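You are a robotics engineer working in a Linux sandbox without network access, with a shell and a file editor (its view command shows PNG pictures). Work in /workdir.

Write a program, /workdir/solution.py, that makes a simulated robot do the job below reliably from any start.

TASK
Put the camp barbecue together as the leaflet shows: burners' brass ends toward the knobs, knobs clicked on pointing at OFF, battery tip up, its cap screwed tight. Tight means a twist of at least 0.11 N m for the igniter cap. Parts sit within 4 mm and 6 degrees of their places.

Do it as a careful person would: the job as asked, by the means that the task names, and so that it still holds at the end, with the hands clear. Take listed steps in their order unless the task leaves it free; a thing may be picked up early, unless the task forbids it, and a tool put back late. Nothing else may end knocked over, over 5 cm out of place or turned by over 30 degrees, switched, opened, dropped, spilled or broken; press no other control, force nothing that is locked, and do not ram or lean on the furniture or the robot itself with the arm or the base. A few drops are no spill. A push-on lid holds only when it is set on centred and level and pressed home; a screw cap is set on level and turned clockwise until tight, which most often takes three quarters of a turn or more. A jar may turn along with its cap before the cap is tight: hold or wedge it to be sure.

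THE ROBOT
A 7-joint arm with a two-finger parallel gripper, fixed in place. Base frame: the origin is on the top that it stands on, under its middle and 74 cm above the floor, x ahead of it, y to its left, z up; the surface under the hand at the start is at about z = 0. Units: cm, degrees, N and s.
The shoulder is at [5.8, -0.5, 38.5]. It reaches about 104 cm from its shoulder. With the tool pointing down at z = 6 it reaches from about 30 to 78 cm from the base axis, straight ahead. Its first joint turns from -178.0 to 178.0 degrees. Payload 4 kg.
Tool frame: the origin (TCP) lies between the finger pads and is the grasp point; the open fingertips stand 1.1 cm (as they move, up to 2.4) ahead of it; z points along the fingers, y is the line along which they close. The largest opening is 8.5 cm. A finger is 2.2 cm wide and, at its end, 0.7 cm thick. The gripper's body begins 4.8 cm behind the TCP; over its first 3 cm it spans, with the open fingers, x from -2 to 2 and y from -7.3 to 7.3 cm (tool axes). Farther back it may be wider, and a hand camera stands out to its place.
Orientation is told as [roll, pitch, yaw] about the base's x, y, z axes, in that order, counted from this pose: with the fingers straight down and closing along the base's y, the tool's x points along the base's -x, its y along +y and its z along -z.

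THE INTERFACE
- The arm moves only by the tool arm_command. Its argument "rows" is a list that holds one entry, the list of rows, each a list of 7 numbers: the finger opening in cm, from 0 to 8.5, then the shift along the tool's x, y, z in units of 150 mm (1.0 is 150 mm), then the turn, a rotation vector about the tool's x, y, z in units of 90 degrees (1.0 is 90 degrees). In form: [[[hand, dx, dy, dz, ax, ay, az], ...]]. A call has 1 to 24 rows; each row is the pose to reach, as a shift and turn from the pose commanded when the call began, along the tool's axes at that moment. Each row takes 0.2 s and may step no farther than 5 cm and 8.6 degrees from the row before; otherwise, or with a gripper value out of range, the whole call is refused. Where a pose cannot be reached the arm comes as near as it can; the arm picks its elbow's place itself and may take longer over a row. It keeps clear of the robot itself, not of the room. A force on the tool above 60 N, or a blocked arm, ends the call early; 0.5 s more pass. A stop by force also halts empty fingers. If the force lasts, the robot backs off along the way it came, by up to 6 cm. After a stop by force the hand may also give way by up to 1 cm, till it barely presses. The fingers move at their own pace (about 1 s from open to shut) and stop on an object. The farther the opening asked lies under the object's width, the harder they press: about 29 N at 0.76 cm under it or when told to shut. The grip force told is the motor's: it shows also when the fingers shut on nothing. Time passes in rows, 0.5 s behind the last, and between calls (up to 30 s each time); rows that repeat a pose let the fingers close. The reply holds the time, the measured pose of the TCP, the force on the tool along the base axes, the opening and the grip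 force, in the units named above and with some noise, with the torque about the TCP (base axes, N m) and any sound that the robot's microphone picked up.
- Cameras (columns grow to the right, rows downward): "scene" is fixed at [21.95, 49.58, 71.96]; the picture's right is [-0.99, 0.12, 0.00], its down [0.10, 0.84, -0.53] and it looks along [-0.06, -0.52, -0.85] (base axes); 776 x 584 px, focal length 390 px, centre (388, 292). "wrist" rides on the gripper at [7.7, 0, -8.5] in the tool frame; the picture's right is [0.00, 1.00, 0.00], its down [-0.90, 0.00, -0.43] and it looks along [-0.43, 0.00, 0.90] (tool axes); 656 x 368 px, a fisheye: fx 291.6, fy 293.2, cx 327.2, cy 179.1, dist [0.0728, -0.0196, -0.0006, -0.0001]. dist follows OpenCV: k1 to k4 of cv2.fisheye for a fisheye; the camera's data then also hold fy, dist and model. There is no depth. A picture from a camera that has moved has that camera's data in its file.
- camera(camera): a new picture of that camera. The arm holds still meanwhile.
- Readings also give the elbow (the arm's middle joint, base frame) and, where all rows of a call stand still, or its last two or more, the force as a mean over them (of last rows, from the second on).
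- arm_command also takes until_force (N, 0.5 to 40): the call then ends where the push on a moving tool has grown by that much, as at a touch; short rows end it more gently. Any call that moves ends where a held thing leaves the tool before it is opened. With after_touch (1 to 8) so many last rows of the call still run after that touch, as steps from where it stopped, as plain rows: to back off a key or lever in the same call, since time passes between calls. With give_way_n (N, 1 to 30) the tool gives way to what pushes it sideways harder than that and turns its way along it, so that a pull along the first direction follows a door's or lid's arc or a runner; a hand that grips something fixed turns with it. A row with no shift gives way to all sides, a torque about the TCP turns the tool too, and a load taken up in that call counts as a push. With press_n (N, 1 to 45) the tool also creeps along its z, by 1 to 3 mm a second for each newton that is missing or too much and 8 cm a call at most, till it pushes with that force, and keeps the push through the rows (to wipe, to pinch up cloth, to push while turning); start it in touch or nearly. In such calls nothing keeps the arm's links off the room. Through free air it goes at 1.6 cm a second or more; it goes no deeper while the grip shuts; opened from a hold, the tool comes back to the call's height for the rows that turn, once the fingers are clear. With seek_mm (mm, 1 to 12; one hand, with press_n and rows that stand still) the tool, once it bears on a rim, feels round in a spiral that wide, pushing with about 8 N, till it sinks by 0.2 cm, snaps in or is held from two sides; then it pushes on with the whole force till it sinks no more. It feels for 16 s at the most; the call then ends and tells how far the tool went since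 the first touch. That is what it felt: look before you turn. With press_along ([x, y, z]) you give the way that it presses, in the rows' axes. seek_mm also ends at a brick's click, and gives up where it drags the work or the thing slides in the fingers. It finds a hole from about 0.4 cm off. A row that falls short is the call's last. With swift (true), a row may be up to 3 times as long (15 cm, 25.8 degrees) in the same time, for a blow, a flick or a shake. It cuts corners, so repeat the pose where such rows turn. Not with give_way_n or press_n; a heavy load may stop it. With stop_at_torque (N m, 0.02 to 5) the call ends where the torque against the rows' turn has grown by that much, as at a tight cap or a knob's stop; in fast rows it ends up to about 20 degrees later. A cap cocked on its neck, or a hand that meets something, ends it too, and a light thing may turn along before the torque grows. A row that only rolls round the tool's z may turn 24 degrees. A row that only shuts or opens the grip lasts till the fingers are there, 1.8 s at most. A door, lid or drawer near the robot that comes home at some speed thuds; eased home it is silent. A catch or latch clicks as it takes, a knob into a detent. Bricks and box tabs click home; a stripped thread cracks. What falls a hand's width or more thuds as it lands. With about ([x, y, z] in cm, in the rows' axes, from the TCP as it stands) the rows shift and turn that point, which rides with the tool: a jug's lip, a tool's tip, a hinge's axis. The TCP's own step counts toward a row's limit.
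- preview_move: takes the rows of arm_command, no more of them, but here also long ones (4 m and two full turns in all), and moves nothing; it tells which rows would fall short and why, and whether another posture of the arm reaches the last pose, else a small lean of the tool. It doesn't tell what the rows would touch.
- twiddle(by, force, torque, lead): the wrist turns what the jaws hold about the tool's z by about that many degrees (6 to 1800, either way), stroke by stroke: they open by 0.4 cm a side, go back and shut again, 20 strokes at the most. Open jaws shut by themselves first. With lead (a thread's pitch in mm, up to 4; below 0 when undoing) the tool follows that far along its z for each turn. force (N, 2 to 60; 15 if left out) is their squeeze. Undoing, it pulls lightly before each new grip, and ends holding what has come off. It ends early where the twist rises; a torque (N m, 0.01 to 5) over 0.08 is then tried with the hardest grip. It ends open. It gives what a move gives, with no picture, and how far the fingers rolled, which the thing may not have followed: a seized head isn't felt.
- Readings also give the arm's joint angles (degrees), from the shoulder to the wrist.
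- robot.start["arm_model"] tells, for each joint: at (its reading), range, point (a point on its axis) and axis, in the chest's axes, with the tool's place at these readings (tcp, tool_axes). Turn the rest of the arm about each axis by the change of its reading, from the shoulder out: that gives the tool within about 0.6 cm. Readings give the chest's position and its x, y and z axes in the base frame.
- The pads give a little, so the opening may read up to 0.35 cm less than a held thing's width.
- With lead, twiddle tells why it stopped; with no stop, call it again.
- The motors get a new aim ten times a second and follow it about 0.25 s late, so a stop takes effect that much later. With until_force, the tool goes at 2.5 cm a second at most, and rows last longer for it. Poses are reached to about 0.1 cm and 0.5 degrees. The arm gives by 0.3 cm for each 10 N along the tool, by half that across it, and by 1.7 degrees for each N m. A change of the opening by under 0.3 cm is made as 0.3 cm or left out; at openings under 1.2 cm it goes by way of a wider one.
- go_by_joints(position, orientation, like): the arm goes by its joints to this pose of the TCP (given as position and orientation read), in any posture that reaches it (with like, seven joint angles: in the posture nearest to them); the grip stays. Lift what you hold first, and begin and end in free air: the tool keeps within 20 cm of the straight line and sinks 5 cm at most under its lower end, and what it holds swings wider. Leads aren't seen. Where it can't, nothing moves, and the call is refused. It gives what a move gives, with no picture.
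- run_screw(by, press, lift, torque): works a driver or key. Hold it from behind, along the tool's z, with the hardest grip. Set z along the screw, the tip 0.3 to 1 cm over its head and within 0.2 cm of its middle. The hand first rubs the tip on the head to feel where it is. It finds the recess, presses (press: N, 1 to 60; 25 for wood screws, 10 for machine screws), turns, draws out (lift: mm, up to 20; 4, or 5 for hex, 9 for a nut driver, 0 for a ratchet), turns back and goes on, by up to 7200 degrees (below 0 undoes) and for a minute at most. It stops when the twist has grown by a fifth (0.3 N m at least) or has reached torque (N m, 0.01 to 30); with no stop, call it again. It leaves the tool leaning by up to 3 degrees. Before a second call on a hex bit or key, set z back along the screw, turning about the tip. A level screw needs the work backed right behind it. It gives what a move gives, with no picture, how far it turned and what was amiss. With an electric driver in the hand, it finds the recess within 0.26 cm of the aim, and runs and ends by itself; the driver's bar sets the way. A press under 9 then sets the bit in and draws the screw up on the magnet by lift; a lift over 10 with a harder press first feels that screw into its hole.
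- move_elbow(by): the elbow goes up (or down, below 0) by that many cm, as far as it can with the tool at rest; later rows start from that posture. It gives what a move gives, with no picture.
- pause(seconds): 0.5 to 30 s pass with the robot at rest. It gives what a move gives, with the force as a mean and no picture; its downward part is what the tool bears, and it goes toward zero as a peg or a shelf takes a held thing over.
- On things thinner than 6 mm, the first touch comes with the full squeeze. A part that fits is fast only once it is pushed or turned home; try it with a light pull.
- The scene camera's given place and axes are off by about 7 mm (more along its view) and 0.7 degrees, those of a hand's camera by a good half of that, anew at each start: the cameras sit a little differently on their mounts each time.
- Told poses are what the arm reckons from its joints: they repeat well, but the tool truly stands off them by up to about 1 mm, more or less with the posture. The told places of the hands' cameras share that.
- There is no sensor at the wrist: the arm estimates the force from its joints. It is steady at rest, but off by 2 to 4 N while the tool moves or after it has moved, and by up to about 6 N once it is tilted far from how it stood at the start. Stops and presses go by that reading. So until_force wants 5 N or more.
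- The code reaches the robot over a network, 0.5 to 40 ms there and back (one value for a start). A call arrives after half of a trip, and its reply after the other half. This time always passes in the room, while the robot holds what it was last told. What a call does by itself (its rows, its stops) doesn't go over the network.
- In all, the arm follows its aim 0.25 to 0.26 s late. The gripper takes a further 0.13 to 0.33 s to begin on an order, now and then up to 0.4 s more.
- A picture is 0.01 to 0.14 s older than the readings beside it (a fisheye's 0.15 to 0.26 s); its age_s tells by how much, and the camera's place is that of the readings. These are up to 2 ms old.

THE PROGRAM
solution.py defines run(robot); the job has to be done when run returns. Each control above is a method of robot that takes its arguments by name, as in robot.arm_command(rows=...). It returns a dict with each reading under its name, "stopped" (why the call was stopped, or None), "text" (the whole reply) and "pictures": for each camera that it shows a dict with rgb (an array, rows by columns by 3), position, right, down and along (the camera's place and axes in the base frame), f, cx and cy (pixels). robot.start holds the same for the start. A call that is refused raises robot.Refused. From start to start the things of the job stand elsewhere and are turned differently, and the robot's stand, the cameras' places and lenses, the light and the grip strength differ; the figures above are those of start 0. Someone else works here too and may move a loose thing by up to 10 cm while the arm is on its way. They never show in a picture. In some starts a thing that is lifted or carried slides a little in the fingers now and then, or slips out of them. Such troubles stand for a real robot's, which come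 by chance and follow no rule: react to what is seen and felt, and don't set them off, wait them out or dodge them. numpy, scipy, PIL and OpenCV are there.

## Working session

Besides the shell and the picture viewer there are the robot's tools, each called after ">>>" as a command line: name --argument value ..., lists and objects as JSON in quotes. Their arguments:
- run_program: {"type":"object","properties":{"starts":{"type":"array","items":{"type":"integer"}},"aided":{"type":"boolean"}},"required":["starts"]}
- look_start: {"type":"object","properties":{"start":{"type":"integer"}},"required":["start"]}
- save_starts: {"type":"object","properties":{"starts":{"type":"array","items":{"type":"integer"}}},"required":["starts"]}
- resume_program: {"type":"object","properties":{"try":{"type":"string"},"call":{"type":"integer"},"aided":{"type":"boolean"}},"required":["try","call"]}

Start 0 reads:
t: 0.0
position: [49.75, 7.51, 38.06]
orientation: [0.0, -0.1, 0.0]
wrist_force: [0.0, 0.0, 0.0]
torque: [0.0, 0.0, 0.0]
width: 8.52
grip_force: 0.0
joint angles: [-24.0, 28.4, -52.8, 85.7, 22.9, 77.1, 149.4]
elbow: [23.61, -8.7, 75.7]
chest position: [0.01, -0.01, 38.48]
chest axes: [[1.0, 0.0002, 0.0], [-0.0002, 1.0, 0.0], [0.0, 0.0, 1.0]]
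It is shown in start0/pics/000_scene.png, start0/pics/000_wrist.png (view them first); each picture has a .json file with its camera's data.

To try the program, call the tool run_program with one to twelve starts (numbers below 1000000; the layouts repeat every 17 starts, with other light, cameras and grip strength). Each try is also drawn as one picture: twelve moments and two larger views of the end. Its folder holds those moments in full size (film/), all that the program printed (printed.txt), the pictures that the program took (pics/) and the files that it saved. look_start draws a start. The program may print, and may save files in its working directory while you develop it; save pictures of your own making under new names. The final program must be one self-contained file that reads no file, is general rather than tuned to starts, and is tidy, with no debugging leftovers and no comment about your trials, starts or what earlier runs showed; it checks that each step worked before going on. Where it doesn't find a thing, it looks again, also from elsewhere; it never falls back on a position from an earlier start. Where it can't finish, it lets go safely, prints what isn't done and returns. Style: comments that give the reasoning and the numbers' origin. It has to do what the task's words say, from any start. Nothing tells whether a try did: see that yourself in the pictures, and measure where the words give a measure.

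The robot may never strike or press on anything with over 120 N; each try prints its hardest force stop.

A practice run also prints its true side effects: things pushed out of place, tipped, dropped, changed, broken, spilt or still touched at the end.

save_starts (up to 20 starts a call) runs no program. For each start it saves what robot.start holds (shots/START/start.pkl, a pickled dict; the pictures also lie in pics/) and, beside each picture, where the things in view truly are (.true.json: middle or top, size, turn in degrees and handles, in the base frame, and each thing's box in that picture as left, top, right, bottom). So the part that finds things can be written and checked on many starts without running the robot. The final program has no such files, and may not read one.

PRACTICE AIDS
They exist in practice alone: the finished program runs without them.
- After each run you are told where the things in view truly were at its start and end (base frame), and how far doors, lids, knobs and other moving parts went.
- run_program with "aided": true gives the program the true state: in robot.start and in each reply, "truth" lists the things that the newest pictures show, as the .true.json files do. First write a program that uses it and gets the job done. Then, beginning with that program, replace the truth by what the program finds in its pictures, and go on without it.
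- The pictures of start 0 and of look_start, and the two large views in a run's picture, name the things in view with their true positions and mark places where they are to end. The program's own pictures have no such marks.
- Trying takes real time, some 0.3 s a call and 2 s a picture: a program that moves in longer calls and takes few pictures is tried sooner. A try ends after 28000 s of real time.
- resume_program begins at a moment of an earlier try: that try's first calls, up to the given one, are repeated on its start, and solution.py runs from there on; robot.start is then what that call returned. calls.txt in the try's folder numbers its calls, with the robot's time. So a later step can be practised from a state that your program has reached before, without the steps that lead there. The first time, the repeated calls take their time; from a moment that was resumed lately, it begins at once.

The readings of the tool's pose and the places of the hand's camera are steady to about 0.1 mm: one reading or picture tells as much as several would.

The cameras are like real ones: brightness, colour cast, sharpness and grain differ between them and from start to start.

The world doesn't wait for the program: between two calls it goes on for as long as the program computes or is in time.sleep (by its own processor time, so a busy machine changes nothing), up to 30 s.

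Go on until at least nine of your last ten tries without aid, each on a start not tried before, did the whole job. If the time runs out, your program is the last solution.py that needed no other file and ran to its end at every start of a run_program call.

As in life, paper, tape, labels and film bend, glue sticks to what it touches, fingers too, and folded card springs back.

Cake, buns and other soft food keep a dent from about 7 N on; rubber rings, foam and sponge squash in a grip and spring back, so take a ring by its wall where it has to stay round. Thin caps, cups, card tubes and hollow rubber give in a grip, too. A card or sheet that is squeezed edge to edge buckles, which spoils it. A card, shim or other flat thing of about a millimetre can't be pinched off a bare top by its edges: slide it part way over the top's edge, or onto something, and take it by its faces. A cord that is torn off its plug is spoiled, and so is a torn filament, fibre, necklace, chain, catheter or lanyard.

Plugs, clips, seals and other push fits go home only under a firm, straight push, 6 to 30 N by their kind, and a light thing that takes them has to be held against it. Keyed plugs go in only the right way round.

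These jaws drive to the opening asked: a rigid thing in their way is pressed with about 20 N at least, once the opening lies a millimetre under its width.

```bash
cd /workdir; ls -laR . | head -50; cat start0/pics/*.json; nproc; python3 -c "import cv2, scipy, numpy; print(cv2.__version__, scipy.__version__, numpy.__version__)"
```

```text
.:
total 16
drwxr-xr-x  4 agent agent 4096 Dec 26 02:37 .
drwxr-xr-x 22 root  root  4096 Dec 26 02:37 ..
drwxr-xr-x  2 agent agent 4096 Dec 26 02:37 pics
drwxr-xr-x  3 agent agent 4096 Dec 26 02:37 start0

./pics:
total 8
drwxr-xr-x 2 agent agent 4096 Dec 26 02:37 .
drwxr-xr-x 4 agent agent 4096 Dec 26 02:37 ..

./start0:
total 12
drwxr-xr-x 3 agent agent 4096 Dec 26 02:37 .
drwxr-xr-x 4 agent agent 4096 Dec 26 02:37 ..
drwxr-xr-x 2 agent agent 4096 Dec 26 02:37 pics

./start0/pics:
total 1160
drwxr-xr-x 2 agent agent   4096 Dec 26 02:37 .
drwxr-xr-x 3 agent agent   4096 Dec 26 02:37 ..
-rw-r--r-- 1 agent agent    195 Jan  1  1970 000_scene.json
-rw-r--r-- 1 agent agent 750648 Jan  1  1970 000_scene.png
-rw-r--r-- 1 agent agent    265 Jan  1  1970 000_wrist.json
-rw-r--r-- 1 agent agent 413930 Jan  1  1970 000_wrist.png
{"position": [21.95, 49.58, 71.96], "right": [-0.9931, 0.1177, 0.0], "down": [0.0999, 0.8432, -0.5283], "along": [-0.0622, -0.5246, -0.8491], "f": 390.2, "cx": 388.0, "cy": 292.0, "age_s": 0.098}{"position": [42.02, 7.37, 46.62], "right": [0.0005, 1.0, 0.0015], "down": [0.9029, -0.0011, 0.43], "along": [0.43, 0.0011, -0.9029], "f": 291.6, "cx": 327.2, "cy": 179.1, "fy": 293.2, "dist": [0.0728, -0.0196, -0.0006, -0.0001], "model": "fisheye", "age_s": 0.176}2
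4.12.0 1.16.1 2.3.5
```

View /workdir/start0/pics/000_scene.png

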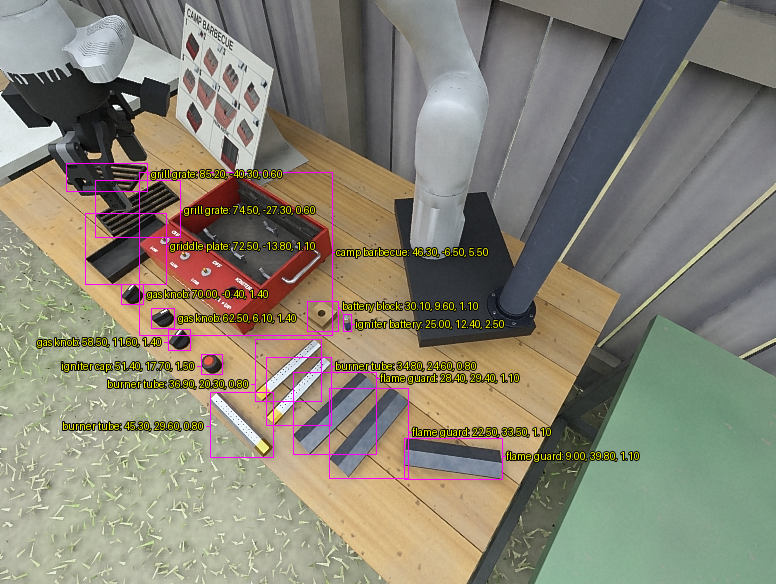

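View /workdir/start0/pics/000_wrist.png

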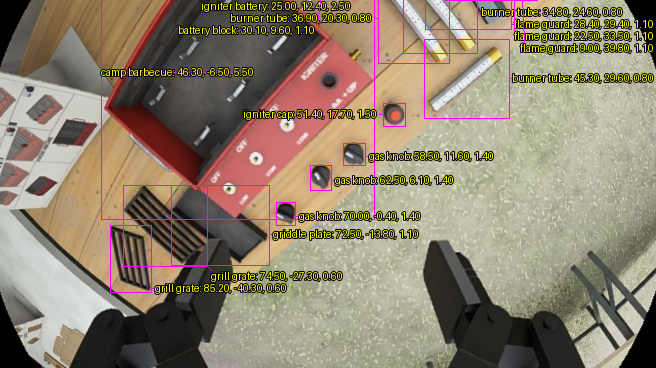

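>>> save_starts --starts '[0,1,2,3,4,5,6,7,8,9,10,11,12,13,14,15,16]'

```text
shots/0: start.pkl, pics/000_scene.true.json, pics/000_wrist.true.json
shots/1: start.pkl, pics/000_scene.true.json, pics/000_wrist.true.json
shots/2: start.pkl, pics/000_scene.true.json, pics/000_wrist.true.json
shots/3: start.pkl, pics/000_scene.true.json, pics/000_wrist.true.json
shots/4: start.pkl, pics/000_scene.true.json, pics/000_wrist.true.json
shots/5: start.pkl, pics/000_scene.true.json, pics/000_wrist.true.json
shots/6: start.pkl, pics/000_scene.true.json, pics/000_wrist.true.json
shots/7: start.pkl, pics/000_scene.true.json, pics/000_wrist.true.json
shots/8: start.pkl, pics/000_scene.true.json, pics/000_wrist.true.json
shots/9: start.pkl, pics/000_scene.true.json, pics/000_wrist.true.json
shots/10: start.pkl, pics/000_scene.true.json, pics/000_wrist.true.json
shots/11: start.pkl, pics/000_scene.true.json, pics/000_wrist.true.json
shots/12: start.pkl, pics/000_scene.true.json, pics/000_wrist.true.json
shots/13: start.pkl, pics/000_scene.true.json, pics/000_wrist.true.json
shots/14: start.pkl, pics/000_scene.true.json, pics/000_wrist.true.json
shots/15: start.pkl, pics/000_scene.true.json, pics/000_wrist.true.json
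shots/16: start.pkl, pics/000_scene.true.json, pics/000_wrist.true.json
```

```bash
cd /workdir; ls -R shots/0; cat shots/0/pics/000_scene.true.json; echo; python3 -c "
import pickle
d=pickle.load(open('shots/0/start.pkl','rb'))
for k,v in d.items():
    if k=='pictures':
        for c,p in v.items(): print(c,{a:(b.shape if a=='rgb' else b) for a,b in p.items()})
    else: print(k,v)
"; pip list 2>/dev/null; free -g
```

```text
shots/0:
pics
start.pkl

shots/0/pics:
000_scene.json
000_scene.png
000_scene.true.json
000_wrist.json
000_wrist.png
000_wrist.true.json
{"time_s": 0.0, "things": [{"name": "camp barbecue", "centre": [46.3, -6.5, 5.5], "size": [33.7, 26.4, 10.9], "yaw": 136.0, "tilt": 0, "foot_top_z": [0.0, 10.9], "box": [139, 172, 332, 335]}, {"name": "burner tube", "centre": [36.9, 20.3, 0.8], "size": [2.2, 14.6, 1.6], "yaw": 131.0, "tilt": 0, "foot_top_z": [0.0, 1.6], "box": [255, 339, 321, 401]}, {"name": "burner tube", "centre": [45.3, 29.6, 0.8], "size": [2.2, 14.6, 1.6], "yaw": -137.0, "tilt": 0, "foot_top_z": [0.0, 1.6], "box": [210, 392, 273, 457]}, {"name": "burner tube", "centre": [34.8, 24.6, 0.8], "size": [2.2, 14.6, 1.6], "yaw": 135.0, "tilt": 0, "foot_top_z": [0.0, 1.6], "box": [266, 357, 331, 425]}, {"name": "flame guard", "centre": [28.4, 29.4, 1.1], "size": [4.4, 16.2, 2.1], "yaw": 129.0, "tilt": 0, "foot_top_z": [0.0, 2.1], "box": [293, 372, 376, 454]}, {"name": "flame guard", "centre": [22.5, 33.5, 1.1], "size": [4.4, 16.2, 2.1], "yaw": 133.0, "tilt": 0, "foot_top_z": [0.0, 2.1], "box": [329, 388, 408, 478]}, {"name": "flame guard", "centre": [9.0, 39.8, 1.1], "size": [4.4, 16.2, 2.1], "yaw": -105.0, "tilt": 0, "foot_top_z": [0.0, 2.1], "box": [404, 438, 502, 479]}, {"name": "griddle plate", "centre": [72.5, -13.8, 1.1], "size": [8.8, 17.6, 2.2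], "yaw": 135.0, "tilt": 0, "foot_top_z": [0.0, 2.2], "box": [85, 213, 166, 284]}, {"name": "grill grate", "centre": [74.5, -27.3, 0.6], "size": [8.8, 17.6, 1.1], "yaw": 129.0, "tilt": 0, "foot_top_z": [0.0, 1.1], "box": [95, 180, 180, 237]}, {"name": "grill grate", "centre": [85.2, -40.3, 0.6], "size": [8.8, 17.6, 1.1], "yaw": -105.0, "tilt": 0, "foot_top_z": [0.0, 1.1], "box": [66, 163, 147, 191]}, {"name": "igniter battery", "centre": [25.0, 12.4, 2.5], "size": [1.4, 1.4, 5.0], "yaw": 77.0, "tilt": 0, "foot_top_z": [0.0, 5.0], "box": [343, 314, 351, 331]}, {"name": "gas knob", "centre": [70.0, -0.4, 1.4], "size": [3.4, 3.4, 2.7], "yaw": 151.0, "tilt": 0, "foot_top_z": [0.0, 2.7], "box": [121, 284, 143, 304]}, {"name": "gas knob", "centre": [62.5, 6.1, 1.4], "size": [3.4, 3.4, 2.7], "yaw": 121.0, "tilt": 0, "foot_top_z": [0.0, 2.7], "box": [151, 308, 174, 328]}, {"name": "gas knob", "centre": [58.5, 11.6, 1.4], "size": [3.4, 3.4, 2.7], "yaw": 149.0, "tilt": 0, "foot_top_z": [0.0, 2.7], "box": [168, 329, 190, 350]}, {"name": "igniter cap", "centre": [51.4, 17.7, 1.5], "size": [3.0, 3.0, 3.0], "yaw": 66.0, "tilt": 0, "foot_top_z": [0.0, 3.0], "box": [201, 354, 222, 374]}, {"name": "battery block", "centre": [30.1, 9.6, 1.1], "size": [4.4, 4.4, 2.2], "yaw": 135.0, "tilt": 0, "foot_top_z": [0.0, 2.2], "box": [307, 301, 338, 331]}]}
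stopped None
text t: 0.0
position: [49.75, 7.51, 38.06]
orientation: [0.0, -0.1, 0.0]
wrist_force: [0.0, 0.0, 0.0]
torque: [0.0, 0.0, 0.0]
width: 8.52
grip_force: 0.0
joint angles: [-24.0, 28.4, -52.8, 85.7, 22.9, 77.1, 149.4]
elbow: [23.61, -8.7, 75.7]
chest position: [0.01, -0.01, 38.48]
chest axes: [[1.0, 0.0002, 0.0], [-0.0002, 1.0, 0.0], [0.0, 0.0, 1.0]]
t 0.0
position [49.75, 7.51, 38.06]
orientation [0.0, -0.1, 0.0]
wrist_force [0.0, 0.0, 0.0]
torque [0.0, 0.0, 0.0]
width 8.52
grip_force 0.0
joint angles [-24.0, 28.4, -52.8, 85.7, 22.9, 77.1, 149.4]
elbow [23.61, -8.7, 75.7]
chest position [0.01, -0.01, 38.48]
chest axes [[1.0, 0.0002, 0.0], [-0.0002, 1.0, 0.0], [0.0, 0.0, 1.0]]
scene {'position': array([21.95, 49.58, 71.96]), 'right': array([-0.9931,  0.1177,  0.    ]), 'down': array([ 0.0999,  0.8432, -0.5283]), 'along': array([-0.0622, -0.5246, -0.8491]), 'f': 390.2, 'cx': 388.0, 'cy': 292.0, 'age_s': 0.098, 'rgb': (584, 776, 3)}
wrist {'position': array([42.02,  7.37, 46.62]), 'right': array([5.0e-04, 1.0e+00, 1.5e-03]), 'down': array([ 0.9029, -0.0011,  0.43  ]), 'along': array([ 0.43  ,  0.0011, -0.9029]), 'f': 291.6, 'cx': 327.2, 'cy': 179.1, 'fy': 293.2, 'dist': array([ 0.0728, -0.0196, -0.0006, -0.0001]), 'model': 'fisheye', 'age_s': 0.176, 'rgb': (368, 656, 3)}
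arm_model {'at': [-23.98, 28.44, -52.83, 85.71, 22.9, 77.14, 149.39], 'range': [[-175.0, 175.0], [-126.0, 126.0], [-175.0, 175.0], [2.0, 145.0], [-175.0, 175.0], [-117.0, 117.0], [-175.0, 175.0]], 'point': [[6.0, 0.0, -12.83], [5.78, -0.49, 0.0], [14.68, -5.15, 18.5], [23.58, -8.68, 37.24], [40.83, 2.19, 32.88], [49.71, 7.47, 30.53], [49.72, 7.49, 13.79]], 'axis': [[0.0, 0.0, 1.0], [0.4064, 0.9137, 0.0], [-0.4352, 0.1935, -0.8793], [-0.3947, 0.8368, 0.3795], [-0.8395, -0.4963, 0.2212], [-0.5089, 0.8608, 0.0], [-0.0013, -0.0007, 1.0]], 'slides': [False, False, False, False, False, False, False], 'tcp': [49.74, 7.5, -0.42], 'tool_axes': [[-1.0, 0.0003, -0.0013], [0.0003, 1.0, 0.0007], [0.0013, 0.0007, -1.0]]}
               total        used        free      shared  buff/cache   available
Mem:               3           0           3           0           0           3
Swap:              0           0           0
```

```bash
cd /workdir; mkdir -p tmp; python3 -c "
import pickle,json,cv2,numpy as np
ims=[];ws=[]
for s in range(17):
    d=pickle.load(open(f'shots/{s}/start.pkl','rb'))
    t=json.load(open(f'shots/{s}/pics/000_scene.true.json'))
    print(s,d['position'],d['orientation'],d['joint angles'],d['pictures']['scene']['position'],d['pictures']['scene']['f'],d['pictures']['scene']['rgb'].shape, d['pictures']['wrist']['f'])
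    for th in t['things']: print('    ',th['name'],th['centre'],th['size'],th['yaw'],th['tilt'], {k:v for k,v in th.items() if k not in ('name','centre','size','yaw','tilt','box','foot_top_z')})
    ims.append(d['pictures']['scene']['rgb']);ws.append(d['pictures']['wrist']['rgb'])
for k in range(0,17,4):
    a=[cv2.resize(i,(776,584)) for i in ims[k:k+4]]
    while len(a)<4:a.append(a[0]*0)
    cv2.imwrite(f'tmp/sc{k}.png',np.vstack([np.hstack(a[:2]),np.hstack(a[2:])])[:,:,::-1])
" > tmp/all.txt; head -90 tmp/all.txt; grep -v '^    ' tmp/all.txt; grep barbecue tmp/all.txt
```

```text
0 [49.75, 7.51, 38.06] [0.0, -0.1, 0.0] [-24.0, 28.4, -52.8, 85.7, 22.9, 77.1, 149.4] [21.95 49.58 71.96] 390.2 (584, 776, 3) 291.6
     camp barbecue [46.3, -6.5, 5.5] [33.7, 26.4, 10.9] 136.0 0 {}
     burner tube [36.9, 20.3, 0.8] [2.2, 14.6, 1.6] 131.0 0 {}
     burner tube [45.3, 29.6, 0.8] [2.2, 14.6, 1.6] -137.0 0 {}
     burner tube [34.8, 24.6, 0.8] [2.2, 14.6, 1.6] 135.0 0 {}
     flame guard [28.4, 29.4, 1.1] [4.4, 16.2, 2.1] 129.0 0 {}
     flame guard [22.5, 33.5, 1.1] [4.4, 16.2, 2.1] 133.0 0 {}
     flame guard [9.0, 39.8, 1.1] [4.4, 16.2, 2.1] -105.0 0 {}
     griddle plate [72.5, -13.8, 1.1] [8.8, 17.6, 2.2] 135.0 0 {}
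     grill grate [74.5, -27.3, 0.6] [8.8, 17.6, 1.1] 129.0 0 {}
     grill grate [85.2, -40.3, 0.6] [8.8, 17.6, 1.1] -105.0 0 {}
     igniter battery [25.0, 12.4, 2.5] [1.4, 1.4, 5.0] 77.0 0 {}
     gas knob [70.0, -0.4, 1.4] [3.4, 3.4, 2.7] 151.0 0 {}
     gas knob [62.5, 6.1, 1.4] [3.4, 3.4, 2.7] 121.0 0 {}
     gas knob [58.5, 11.6, 1.4] [3.4, 3.4, 2.7] 149.0 0 {}
     igniter cap [51.4, 17.7, 1.5] [3.0, 3.0, 3.0] 66.0 0 {}
     battery block [30.1, 9.6, 1.1] [4.4, 4.4, 2.2] 135.0 0 {}
1 [49.86, -21.7, 31.25] [0.0, 0.0, 0.0] [-6.7, 30.8, 31.4, 86.6, -16.8, 67.4, -139.0] [22.05 64.48 71.33] 359.4 (584, 776, 3) 291.6
     camp barbecue [49.2, -3.7, 5.5] [33.7, 26.4, 10.9] 132.0 0 {}
     burner tube [43.3, 20.1, 0.8] [2.2, 14.6, 1.6] 142.0 0 {}
     burner tube [41.2, 25.3, 0.8] [2.2, 14.6, 1.6] 134.0 0 {}
     burner tube [34.9, 25.9, 0.8] [2.2, 14.6, 1.6] 131.0 0 {}
     flame guard [30.8, 31.6, 1.1] [4.4, 16.2, 2.1] 137.0 0 {}
     flame guard [18.9, 36.0, 1.1] [4.4, 16.2, 2.1] 105.0 0 {}
     flame guard [12.4, 46.0, 1.1] [4.4, 16.2, 2.1] 128.0 0 {}
     griddle plate [75.4, -12.4, 1.1] [8.8, 17.6, 2.2] 135.0 0 {}
     grill grate [84.2, -19.6, 0.6] [8.8, 17.6, 1.1] 138.0 0 {}
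     grill grate [95.5, -28.7, 0.6] [8.8, 17.6, 1.1] -40.0 0 {}
     igniter battery [36.1, 11.3, 2.5] [1.4, 1.4, 5.0] -150.0 0 {}
     gas knob [74.1, 4.6, 1.4] [3.4, 3.4, 2.7] -33.0 0 {}
     gas knob [67.6, 10.2, 1.4] [3.4, 3.4, 2.7] 131.0 0 {}
     gas knob [55.0, 16.2, 1.4] [3.4, 3.4, 2.7] -27.0 0 {}
     igniter cap [61.6, 20.4, 1.5] [3.0, 3.0, 3.0] 159.0 0 {}
     leaflet [71.7, -45.2, 13.3] [42.0, 19.3, 26.5] 133.0 0 {}
2 [53.05, -11.86, 34.14] [0.0, -0.1, 0.0] [17.2, 33.2, 52.6, 84.8, -26.8, 75.1, -142.3] [22.15 64.54 71.29] 297.9 (584, 776, 3) 291.6
     camp barbecue [48.3, -4.5, 5.5] [33.7, 26.4, 10.9] 133.0 0 {}
     burner tube [42.5, 19.6, 0.8] [2.2, 14.6, 1.6] 141.0 0 {}
     burner tube [37.7, 21.7, 0.8] [2.2, 14.6, 1.6] 134.0 0 {}
     burner tube [37.2, 26.6, 0.8] [2.2, 14.6, 1.6] 134.0 0 {}
     flame guard [26.4, 25.7, 1.1] [4.4, 16.2, 2.1] 146.0 0 {}
     flame guard [21.3, 34.5, 1.1] [4.4, 16.2, 2.1] 136.0 0 {}
     flame guard [14.5, 45.4, 1.1] [4.4, 16.2, 2.1] 73.0 0 {}
     griddle plate [71.6, -16.1, 1.1] [8.8, 17.6, 2.2] 132.0 0 {}
     grill grate [80.5, -25.7, 0.6] [8.8, 17.6, 1.1] 139.0 0 {}
     grill grate [87.6, -44.3, 0.6] [8.8, 17.6, 1.1] -155.0 0 {}
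     igniter battery [26.5, 2.3, 2.5] [1.4, 1.4, 5.0] 112.0 0 {}
     gas knob [72.7, -2.0, 1.4] [3.4, 3.4, 2.7] 75.0 0 {}
     gas knob [64.6, 5.4, 1.4] [3.4, 3.4, 2.7] -69.0 0 {}
     gas knob [57.7, 11.1, 1.4] [3.4, 3.4, 2.7] -65.0 0 {}
     igniter cap [54.7, 16.6, 1.5] [3.0, 3.0, 3.0] 31.0 0 {}
3 [47.8, -25.94, 36.34] [0.0, -0.1, 0.0] [-15.4, 27.8, 26.8, 80.2, -12.6, 74.8, -137.2] [39.8  49.7  71.17] 260.0 (584, 776, 3) 291.6
     camp barbecue [47.1, 1.8, 5.5] [33.7, 26.4, 10.9] 135.0 0 {}
     burner tube [39.9, 24.1, 0.8] [2.2, 14.6, 1.6] 133.0 0 {}
     burner tube [37.7, 28.8, 0.8] [2.2, 14.6, 1.6] 134.0 0 {}
     burner tube [30.8, 29.6, 0.8] [2.2, 14.6, 1.6] 145.0 0 {}
     flame guard [21.9, 31.7, 1.1] [4.4, 16.2, 2.1] 144.0 0 {}
     flame guard [6.8, 40.5, 1.1] [4.4, 16.2, 2.1] 14.0 0 {}
     flame guard [17.7, 55.1, 1.1] [4.4, 16.2, 2.1] 59.0 0 {}
     griddle plate [67.9, -10.4, 1.1] [8.8, 17.6, 2.2] 132.0 0 {}
     grill grate [78.6, -23.6, 0.6] [8.8, 17.6, 1.1] 134.0 0 {}
     grill grate [94.8, -29.7, 0.6] [8.8, 17.6, 1.1] -19.0 0 {}
     igniter battery [26.5, 10.5, 2.5] [1.4, 1.4, 5.0] 179.0 0 {}
     gas knob [69.4, 5.5, 1.4] [3.4, 3.4, 2.7] 152.0 0 {}
     gas knob [63.4, 14.8, 1.4] [3.4, 3.4, 2.7] 18.0 0 {}
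     gas knob [55.6, 17.0, 1.4] [3.4, 3.4, 2.7] 130.0 0 {}
     igniter cap [48.6, 23.7, 1.5] [3.0, 3.0, 3.0] 124.0 0 {}
     leaflet [53.9, -41.7, 13.3] [42.0, 19.3, 26.5] 138.0 0 {}
4 [44.58, 35.2, 36.54] [0.0, 0.0, 0.0] [37.7, 31.3, -8.0, 72.0, 4.3, 77.0, 134.5] [39.73 64.63 71.23] 309.6 (584, 776, 3) 291.6
     camp barbecue [47.1, 1.8, 5.5] [33.7, 26.4, 10.9] 135.0 0 {}
     burner tube [43.7, 26.8, 0.8] [2.2, 14.6, 1.6] 136.0 0 {}
     burner tube [35.7, 27.2, 0.8] [2.2, 14.6, 1.6] 131.0 0 {}
     burner tube [34.1, 33.3, 0.8] [2.2, 14.6, 1.6] 142.0 0 {}
     flame guard [29.8, 37.5, 1.1] [4.4, 16.2, 2.1] 134.0 0 {}
     flame guard [20.8, 44.5, 1.1] [4.4, 16.2, 2.1] 138.0 0 {}
     flame guard [7.7, 51.7, 1.1] [4.4, 16.2, 2.1] -26.0 0 {}
     griddle plate [72.5, -6.7, 1.1] [8.8, 17.6, 2.2] 135.0 0 {}
     grill grate [76.2, -20.8, 0.6] [8.8, 17.6, 1.1] -53.0 0 {}
     grill grate [90.3, -36.3, 0.6] [8.8, 17.6, 1.1] -67.0 0 {}
     igniter battery [24.5, 22.0, 2.5] [1.4, 1.4, 5.0] -56.0 0 {}
     gas knob [68.6, 4.8, 1.4] [3.4, 3.4, 2.7] 102.0 0 {}
     gas knob [63.5, 12.9, 1.4] [3.4, 3.4, 2.7] -119.0 0 {}
     gas knob [62.2, 19.7, 1.4] [3.4, 3.4, 2.7] 128.0 0 {}
     igniter cap [53.5, 19.8, 1.5] [3.0, 3.0, 3.0] -70.0 0 {}
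     battery block [30.1, 16.6, 1.1] [4.4, 4.4, 2.2] 135.0 0 {}
5 [48.43, 29.9, 30.28] [0.0, 0.0, 0.0] [27.5, 34.0, -12.6, 79.8, 7.6, 67.0, 139.0] [ 5.35 49.83 71.94] 310.5 (584, 776, 3) 291.6
     camp barbecue [39.6, -6.0, 5.5] [33.7, 26.4, 10.9] 134.0 0 {}
     burner tube [35.9, 19.3, 0.8] [2.2, 14.6, 1.6] 131.0 0 {}
     burner tube [31.5, 22.2, 0.8] [2.2, 14.6, 1.6] 132.0 0 {}
     burner tube [26.7, 24.8, 0.8] [2.2, 14.6, 1.6] 139.0 0 {}
     flame guard [20.5, 27.5, 1.1] [4.4, 16.2, 2.1] 142.0 0 {}
0 [49.75, 7.51, 38.06] [0.0, -0.1, 0.0] [-24.0, 28.4, -52.8, 85.7, 22.9, 77.1, 149.4] [21.95 49.58 71.96] 390.2 (584, 776, 3) 291.6
1 [49.86, -21.7, 31.25] [0.0, 0.0, 0.0] [-6.7, 30.8, 31.4, 86.6, -16.8, 67.4, -139.0] [22.05 64.48 71.33] 359.4 (584, 776, 3) 291.6
2 [53.05, -11.86, 34.14] [0.0, -0.1, 0.0] [17.2, 33.2, 52.6, 84.8, -26.8, 75.1, -142.3] [22.15 64.54 71.29] 297.9 (584, 776, 3) 291.6
3 [47.8, -25.94, 36.34] [0.0, -0.1, 0.0] [-15.4, 27.8, 26.8, 80.2, -12.6, 74.8, -137.2] [39.8  49.7  71.17] 260.0 (584, 776, 3) 291.6
4 [44.58, 35.2, 36.54] [0.0, 0.0, 0.0] [37.7, 31.3, -8.0, 72.0, 4.3, 77.0, 134.5] [39.73 64.63 71.23] 309.6 (584, 776, 3) 291.6
5 [48.43, 29.9, 30.28] [0.0, 0.0, 0.0] [27.5, 34.0, -12.6, 79.8, 7.6, 67.0, 139.0] [ 5.35 49.83 71.94] 310.5 (584, 776, 3) 291.6
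6 [53.49, -9.61, 30.84] [0.0, 0.0, 0.1] [20.0, 35.4, 52.4, 88.5, -29.1, 70.6, -142.8] [22.03 49.66 71.16] 260.0 (584, 776, 3) 291.6
7 [48.03, 25.45, 38.93] [0.0, 0.0, 0.0] [16.1, 28.1, -24.8, 75.4, 11.6, 79.0, 139.5] [ 5.32 64.55 71.35] 384.7 (584, 776, 3) 291.6
8 [47.06, 23.65, 39.39] [0.0, 0.0, 0.0] [13.4, 25.7, -26.0, 78.4, 11.2, 78.4, 140.7] [21.93 64.67 55.96] 260.0 (584, 776, 3) 291.6
9 [46.44, -21.68, 35.41] [0.0, 0.0, 0.1] [-8.2, 24.2, 29.9, 88.1, -12.5, 71.0, -139.9] [ 5.18 64.48 71.3 ] 334.7 (584, 776, 3) 291.6
10 [47.37, -25.58, 29.1] [0.0, 0.0, 0.1] [-17.3, 30.7, 22.8, 89.1, -12.9, 62.8, -136.8] [ 5.13 64.47 71.3 ] 296.2 (584, 776, 3) 291.6
11 [28.36, 34.47, 29.93] [0.0, 0.0, 0.0] [51.8, 20.7, -6.8, 102.2, 2.8, 57.2, 120.3] [40.   64.65 71.17] 384.8 (584, 776, 3) 291.6
12 [47.45, 26.46, 35.98] [0.0, 0.0, 0.0] [20.1, 28.6, -19.9, 79.2, 9.7, 73.9, 139.5] [39.9  64.41 55.34] 345.6 (584, 776, 3) 291.6
13 [42.25, -25.99, 30.45] [0.0, 0.0, 0.0] [-21.5, 24.7, 20.5, 95.8, -9.7, 61.3, -135.0] [ 5.27 49.64 71.23] 303.2 (584, 776, 3) 291.6
14 [51.75, 2.06, 30.69] [0.0, -0.1, 0.0] [-35.2, 41.5, -65.8, 91.4, 39.3, 73.1, 142.8] [39.78 64.43 55.37] 344.0 (584, 776, 3) 291.6
15 [53.41, -10.01, 38.2] [0.0, -0.1, 0.0] [17.6, 30.1, 49.6, 79.8, -22.8, 80.4, -148.1] [39.89 64.49 55.28] 260.0 (584, 776, 3) 291.6
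16 [52.97, -12.21, 38.13] [0.0, -0.1, -0.1] [9.4, 28.0, 39.2, 79.5, -17.7, 78.6, -150.1] [40.17 64.6  71.96] 260.0 (584, 776, 3) 291.6
     camp barbecue [46.3, -6.5, 5.5] [33.7, 26.4, 10.9] 136.0 0 {}
     camp barbecue [49.2, -3.7, 5.5] [33.7, 26.4, 10.9] 132.0 0 {}
     camp barbecue [48.3, -4.5, 5.5] [33.7, 26.4, 10.9] 133.0 0 {}
     camp barbecue [47.1, 1.8, 5.5] [33.7, 26.4, 10.9] 135.0 0 {}
     camp barbecue [47.1, 1.8, 5.5] [33.7, 26.4, 10.9] 135.0 0 {}
     camp barbecue [39.6, -6.0, 5.5] [33.7, 26.4, 10.9] 134.0 0 {}
     camp barbecue [45.6, 0.3, 5.5] [33.7, 26.4, 10.9] 133.0 0 {}
     camp barbecue [46.1, -6.7, 5.5] [33.7, 26.4, 10.9] 136.0 0 {}
     camp barbecue [44.4, 5.8, 5.5] [33.7, 26.4, 10.9] 133.0 0 {}
     camp barbecue [44.7, -0.7, 5.5] [33.7, 26.4, 10.9] 137.0 0 {}
     camp barbecue [37.6, -8.8, 5.5] [33.7, 26.4, 10.9] 133.0 0 {}
     camp barbecue [46.6, 0.3, 5.5] [33.7, 26.4, 10.9] 135.0 0 {}
     camp barbecue [41.1, -4.9, 5.5] [33.7, 26.4, 10.9] 137.0 0 {}
     camp barbecue [37.7, -6.3, 5.5] [33.7, 26.4, 10.9] 134.0 0 {}
     camp barbecue [38.9, -6.2, 5.5] [33.7, 26.4, 10.9] 135.0 0 {}
     camp barbecue [46.4, 1.8, 5.5] [33.7, 26.4, 10.9] 136.0 0 {}
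     camp barbecue [46.9, 1.6, 5.5] [33.7, 26.4, 10.9] 133.0 0 {}
```

View /workdir/tmp/sc0.png

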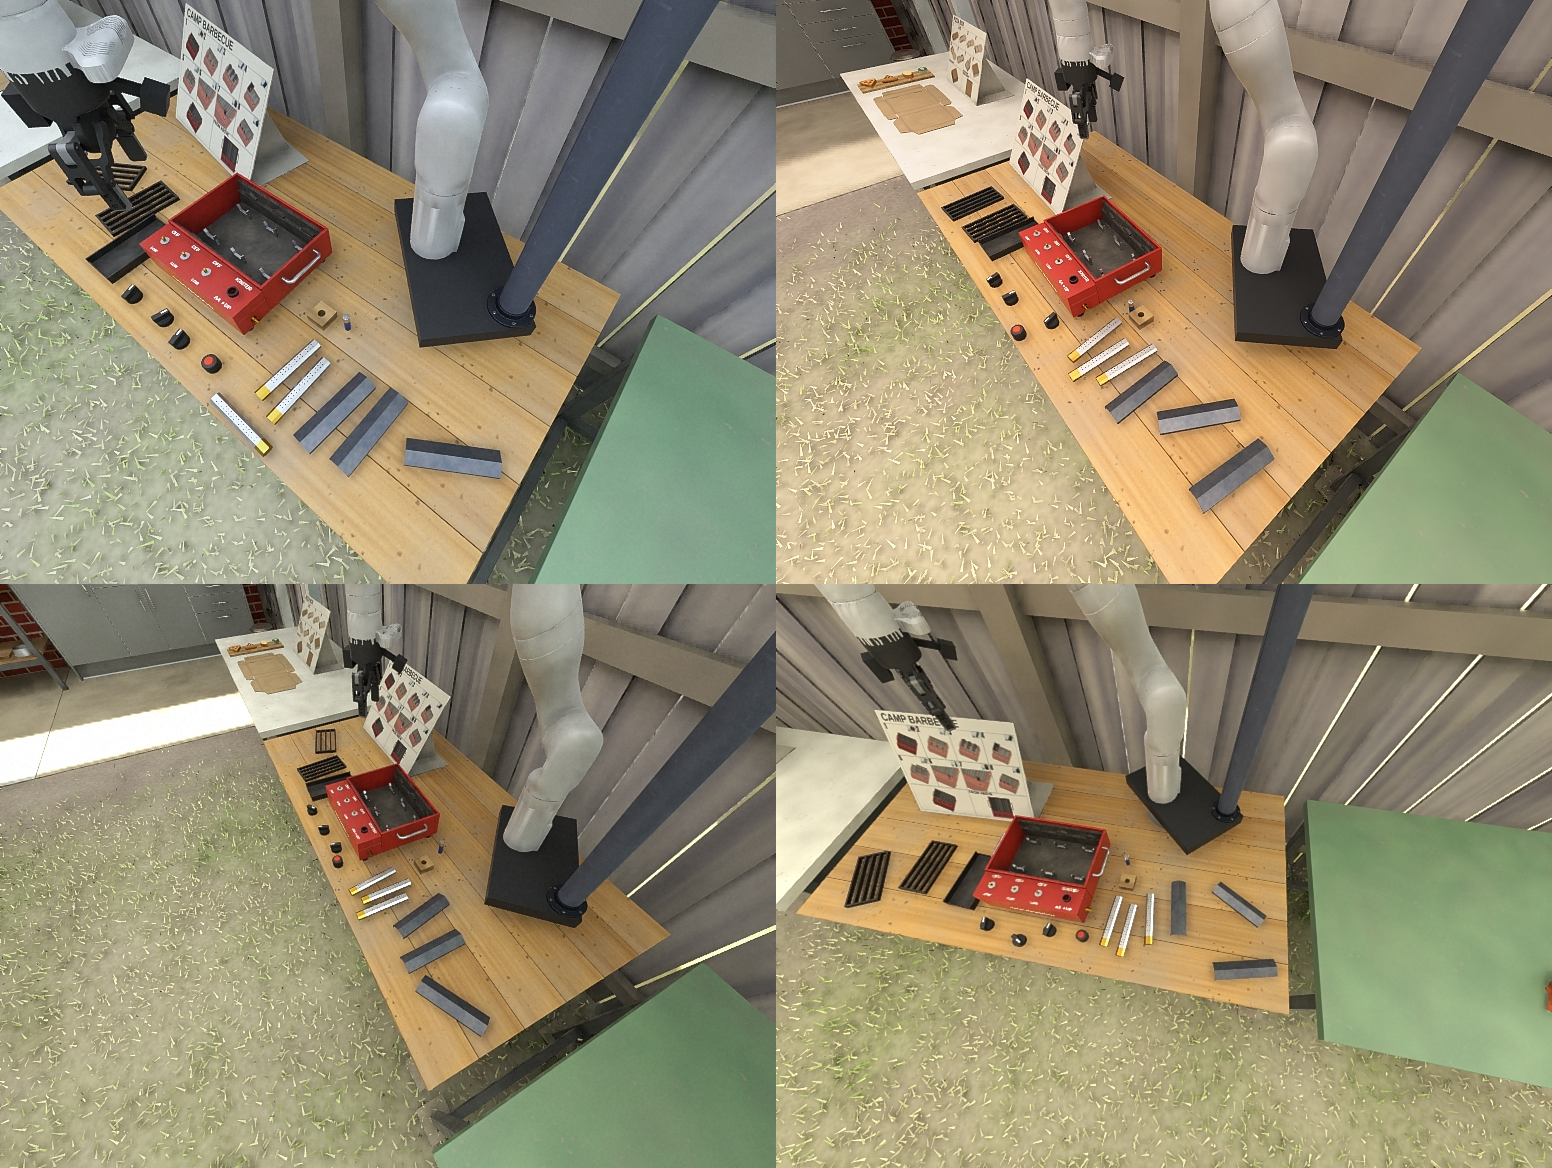

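```bash
cd /workdir; python3 -c "
import re,json,numpy as np
for s in range(17):
    t=json.load(open(f'shots/{s}/pics/000_scene.true.json'))['things']
    w=json.load(open(f'shots/{s}/pics/000_wrist.true.json'))['things']
    seen={(x['name'],tuple(x['centre'])):x for x in t+w}
    print(s,' '.join(f\"{x['name'].split()[-1][:4]}({x['centre'][0]:.0f},{x['centre'][1]:.0f},{x['yaw']:.0f})\" for x in seen.values()))
"
```

```text
0 barb(46,-6,136) tube(37,20,131) tube(45,30,-137) tube(35,25,135) guar(28,29,129) guar(22,34,133) guar(9,40,-105) plat(72,-14,135) grat(74,-27,129) grat(85,-40,-105) batt(25,12,77) knob(70,-0,151) knob(62,6,121) knob(58,12,149) cap(51,18,66) bloc(30,10,135)
1 barb(49,-4,132) tube(43,20,142) tube(41,25,134) tube(35,26,131) guar(31,32,137) guar(19,36,105) guar(12,46,128) plat(75,-12,135) grat(84,-20,138) grat(96,-29,-40) batt(36,11,-150) knob(74,5,-33) knob(68,10,131) knob(55,16,-27) cap(62,20,159) leaf(72,-45,133)
2 barb(48,-4,133) tube(42,20,141) tube(38,22,134) tube(37,27,134) guar(26,26,146) guar(21,34,136) guar(14,45,73) plat(72,-16,132) grat(80,-26,139) grat(88,-44,-155) batt(26,2,112) knob(73,-2,75) knob(65,5,-69) knob(58,11,-65) cap(55,17,31)
3 barb(47,2,135) tube(40,24,133) tube(38,29,134) tube(31,30,145) guar(22,32,144) guar(7,40,14) guar(18,55,59) plat(68,-10,132) grat(79,-24,134) grat(95,-30,-19) batt(26,10,179) knob(69,6,152) knob(63,15,18) knob(56,17,130) cap(49,24,124) leaf(54,-42,138)
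4 barb(47,2,135) tube(44,27,136) tube(36,27,131) tube(34,33,142) guar(30,38,134) guar(21,44,138) guar(8,52,-26) plat(72,-7,135) grat(76,-21,-53) grat(90,-36,-67) batt(24,22,-56) knob(69,5,102) knob(64,13,-119) knob(62,20,128) cap(54,20,-70) bloc(30,17,135)
5 barb(40,-6,134) tube(36,19,131) tube(32,22,132) tube(27,25,139) guar(20,28,142) guar(6,30,130) guar(4,45,-20) plat(67,-13,141) grat(75,-24,144) grat(86,-41,-177) batt(14,0,59) knob(63,-0,170) knob(54,9,89) knob(49,15,32) cap(46,20,-46) bloc(23,10,135)
6 barb(46,0,133) tube(42,26,134) tube(38,30,135) tube(33,32,126) guar(28,37,137) guar(21,41,129) guar(17,55,49) plat(71,-7,135) grat(77,-18,-50) grat(94,-26,-125) batt(26,12,5) knob(68,11,78) knob(60,12,-139) knob(58,18,130) cap(55,23,-137) leaf(61,-43,144)
7 barb(46,-7,136) tube(38,18,141) tube(40,34,-143) tube(29,18,-57) guar(26,27,142) guar(24,35,135) guar(9,41,116) plat(67,-20,139) grat(82,-25,133) grat(88,-38,150) batt(24,6,155) knob(68,-4,153) knob(66,6,103) knob(55,12,180) cap(48,17,-95) bloc(30,10,135)
8 barb(44,6,133) tube(38,29,136) tube(33,31,137) tube(28,36,-26) guar(24,42,134) guar(14,42,133) guar(7,53,165) plat(66,-7,131) grat(80,-14,134) grat(88,-28,171) batt(22,22,34) knob(68,11,145) knob(61,15,126) knob(56,20,-72) cap(48,30,23) bloc(26,20,135)
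9 barb(45,-1,137) tube(41,25,136) tube(36,26,137) tube(36,34,141) guar(26,34,141) guar(18,39,126) guar(4,43,-69) plat(72,-7,135) grat(79,-22,-29) grat(95,-31,-67) batt(23,18,105) knob(66,4,46) knob(63,15,70) knob(56,17,167) cap(47,22,46) leaf(64,-39,140)
10 barb(38,-9,133) tube(36,21,138) tube(32,25,134) tube(26,26,130) guar(21,30,134) guar(14,34,127) guar(2,40,104) plat(65,-15,136) grat(71,-28,151) grat(86,-40,-159) batt(28,12,34) knob(56,1,-39) knob(44,10,133) knob(39,15,139) cap(46,20,136) leaf(56,-50,140)
11 barb(47,0,135) tube(41,24,137) tube(38,29,139) tube(33,32,131) guar(28,35,128) guar(24,42,135) guar(19,56,23) plat(73,-6,134) grat(79,-17,132) grat(91,-32,78) batt(26,9,-104) knob(70,8,13) knob(61,10,153) knob(58,17,159) cap(48,22,45) bloc(30,17,135)
12 barb(41,-5,137) tube(33,17,134) tube(32,23,138) tube(28,28,122) guar(23,32,137) guar(13,36,138) guar(5,45,-49) plat(67,-13,134) grat(74,-22,135) grat(80,-40,101) batt(18,-6,-68) knob(64,-3,114) knob(58,3,149) knob(49,13,46) cap(55,10,114)
13 barb(38,-6,134) tube(40,29,43) tube(32,22,-56) tube(24,23,137) guar(17,24,137) guar(9,31,123) guar(5,42,-31) plat(64,-14,130) grat(74,-21,144) grat(88,-38,-96) batt(19,13,147) knob(59,-3,167) knob(57,7,-37) knob(54,3,-47) cap(46,13,155) leaf(57,-50,135)
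14 barb(39,-6,135) tube(34,18,138) tube(33,24,135) tube(27,28,128) guar(19,29,135) guar(15,35,129) guar(-0,38,80) plat(66,-11,136) grat(70,-28,141) grat(90,-35,-155) batt(17,-8,-163) knob(57,0,-104) knob(56,11,-135) knob(52,15,52) cap(46,14,145) bloc(23,10,135)
15 barb(46,2,136) tube(43,26,137) tube(38,29,131) tube(34,32,131) guar(29,37,134) guar(24,43,-30) guar(12,49,111) plat(72,-6,136) grat(76,-19,135) grat(90,-32,3) batt(21,-2,-177) knob(69,8,131) knob(63,11,17) knob(59,17,83) cap(51,24,98)
16 barb(47,2,133) tube(40,24,139) tube(39,30,140) tube(34,32,136) guar(29,36,138) guar(25,43,143) guar(9,46,-11) plat(74,-6,131) grat(81,-16,144) grat(90,-32,10) batt(24,20,-76) knob(71,6,-46) knob(67,11,118) knob(58,18,65) cap(53,24,-13) leaf(63,-42,138)
```

View /workdir/tmp/sc8.png

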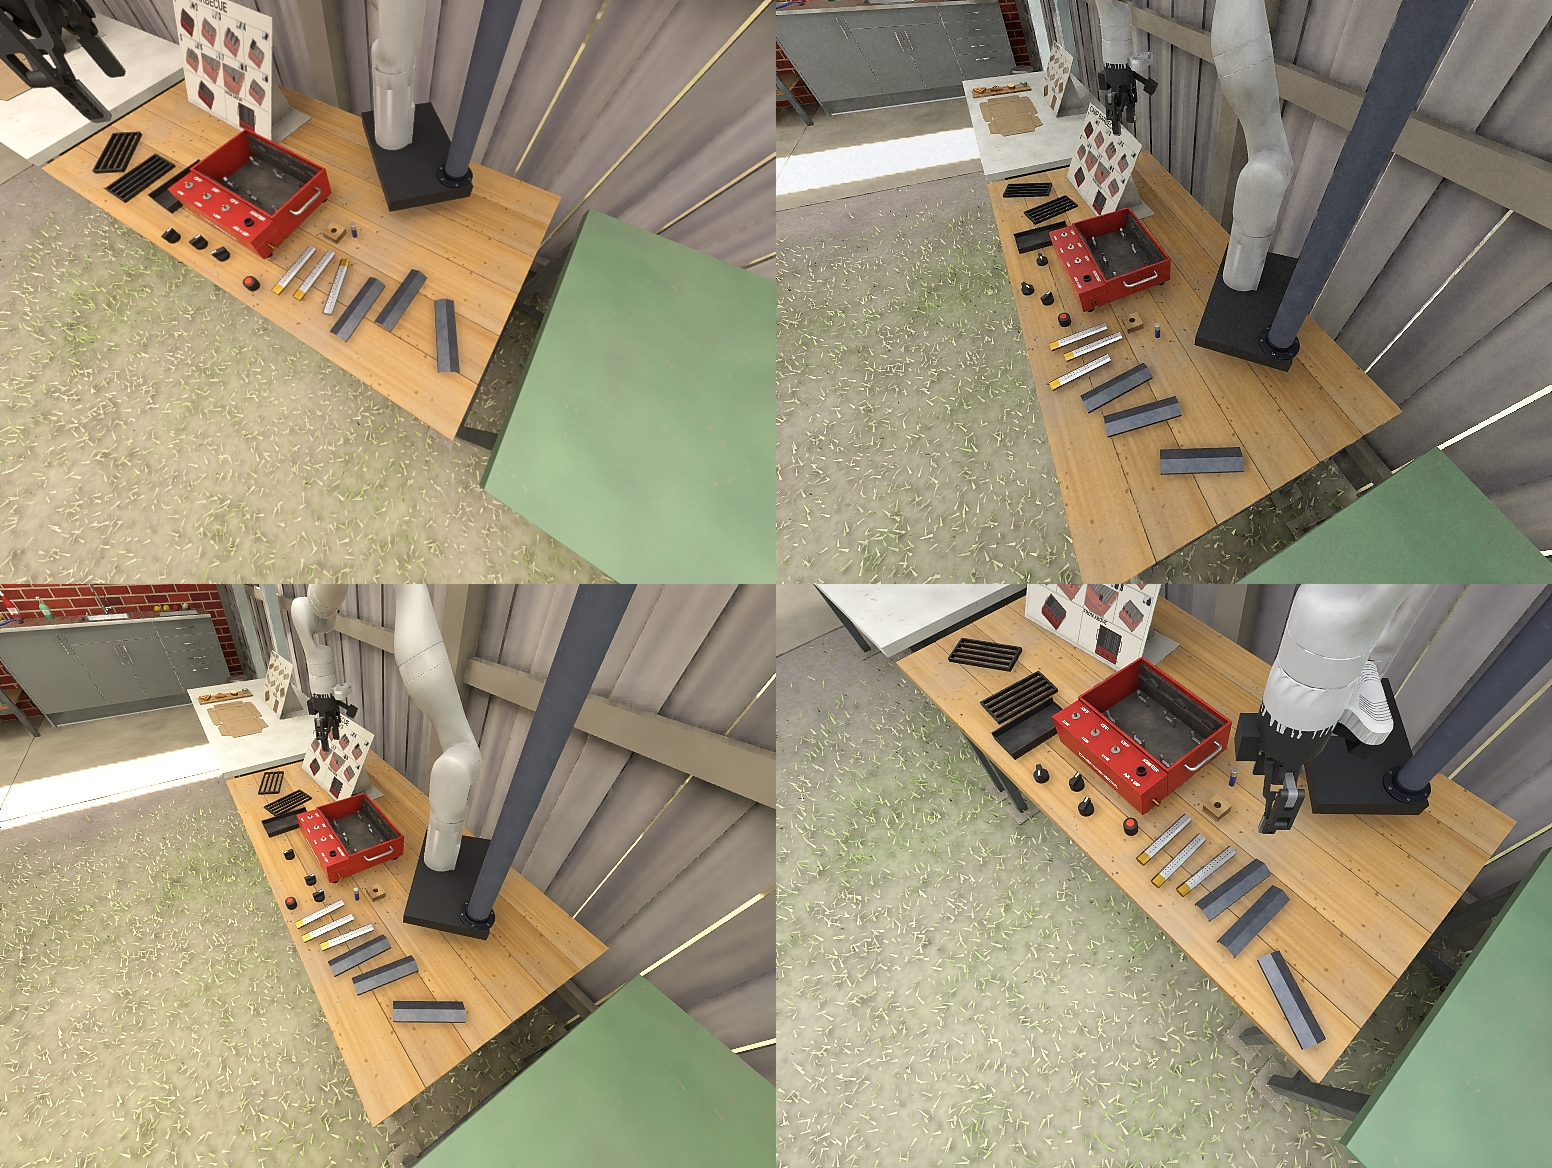

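View /workdir/tmp/sc12.png

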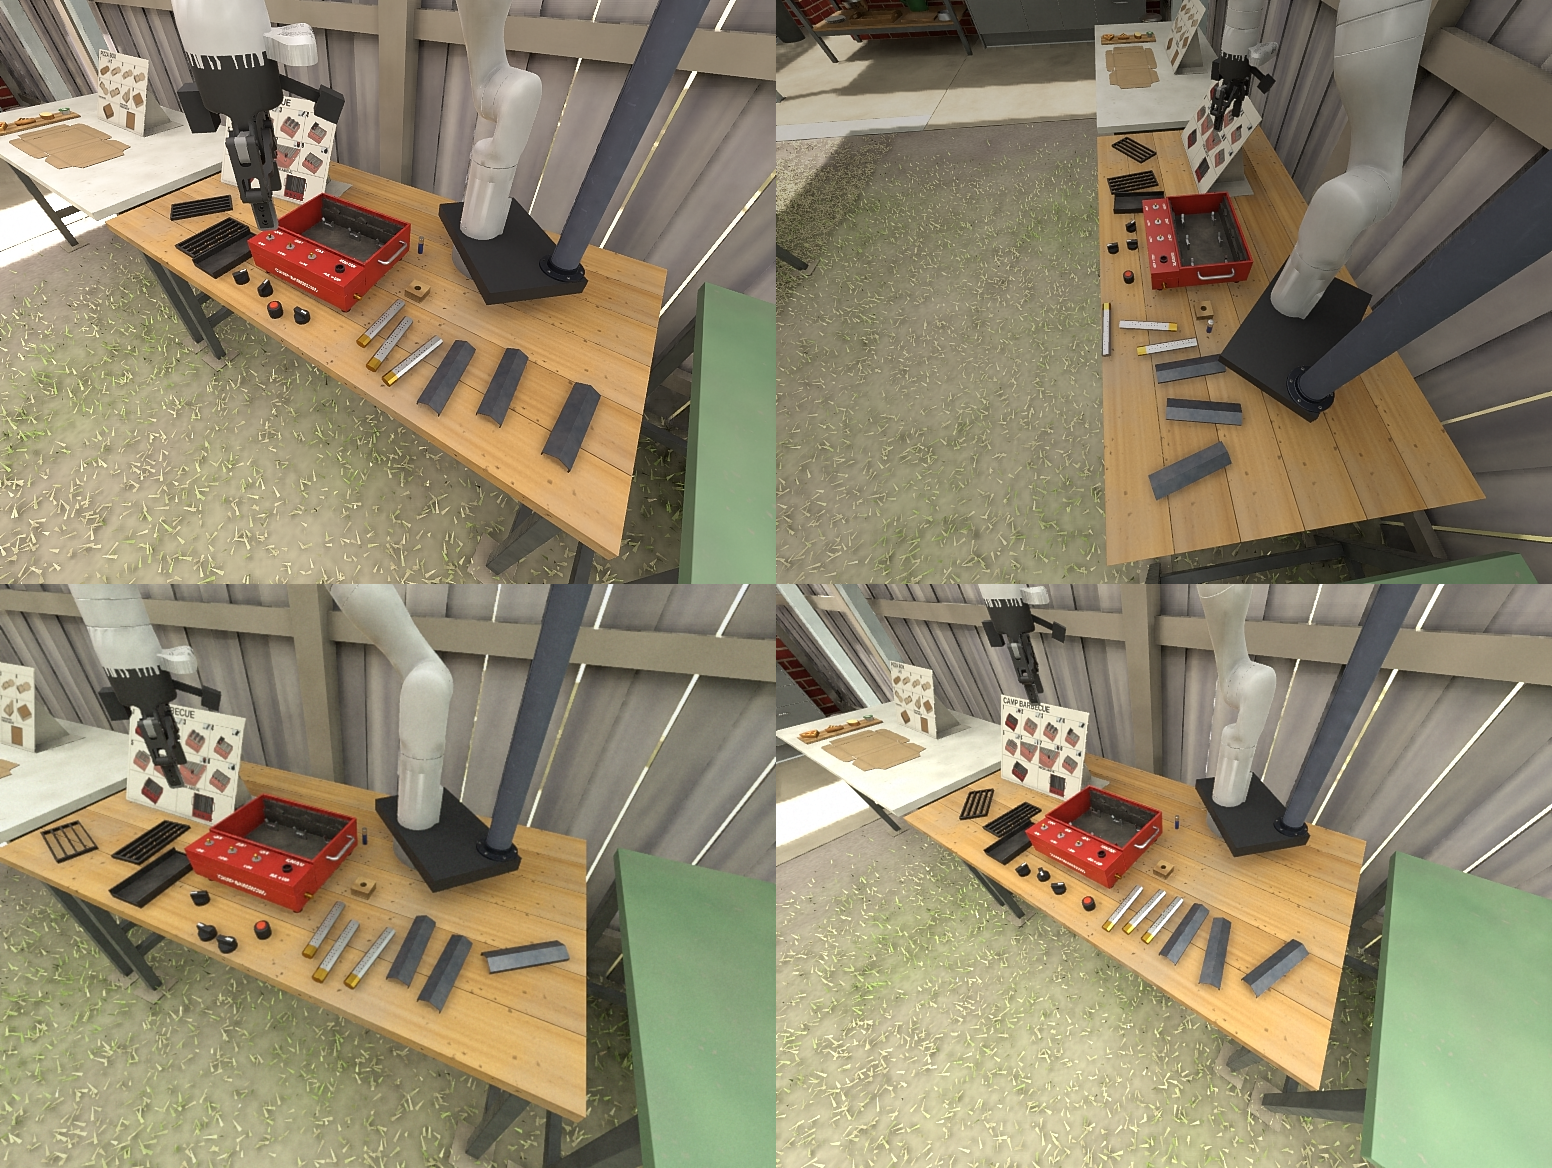

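>>> look_start --start 12

```text
t: 0.0
position: [47.45, 26.46, 35.98]
orientation: [0.0, 0.0, 0.0]
wrist_force: [0.0, 0.0, 0.0]
torque: [0.0, 0.0, 0.0]
width: 8.51
grip_force: 0.1
joint angles: [20.1, 28.6, -19.9, 79.2, 9.7, 73.9, 139.5]
elbow: [24.9, 6.31, 75.51]
chest position: [0.0, -0.02, 38.49]
chest axes: [[1.0, 0.0, 0.0], [0.0, 1.0, 0.0], [0.0, 0.0, 1.0]]
pictures: runs/002_start12/pics/000_scene.png, runs/002_start12/pics/000_wrist.png
```

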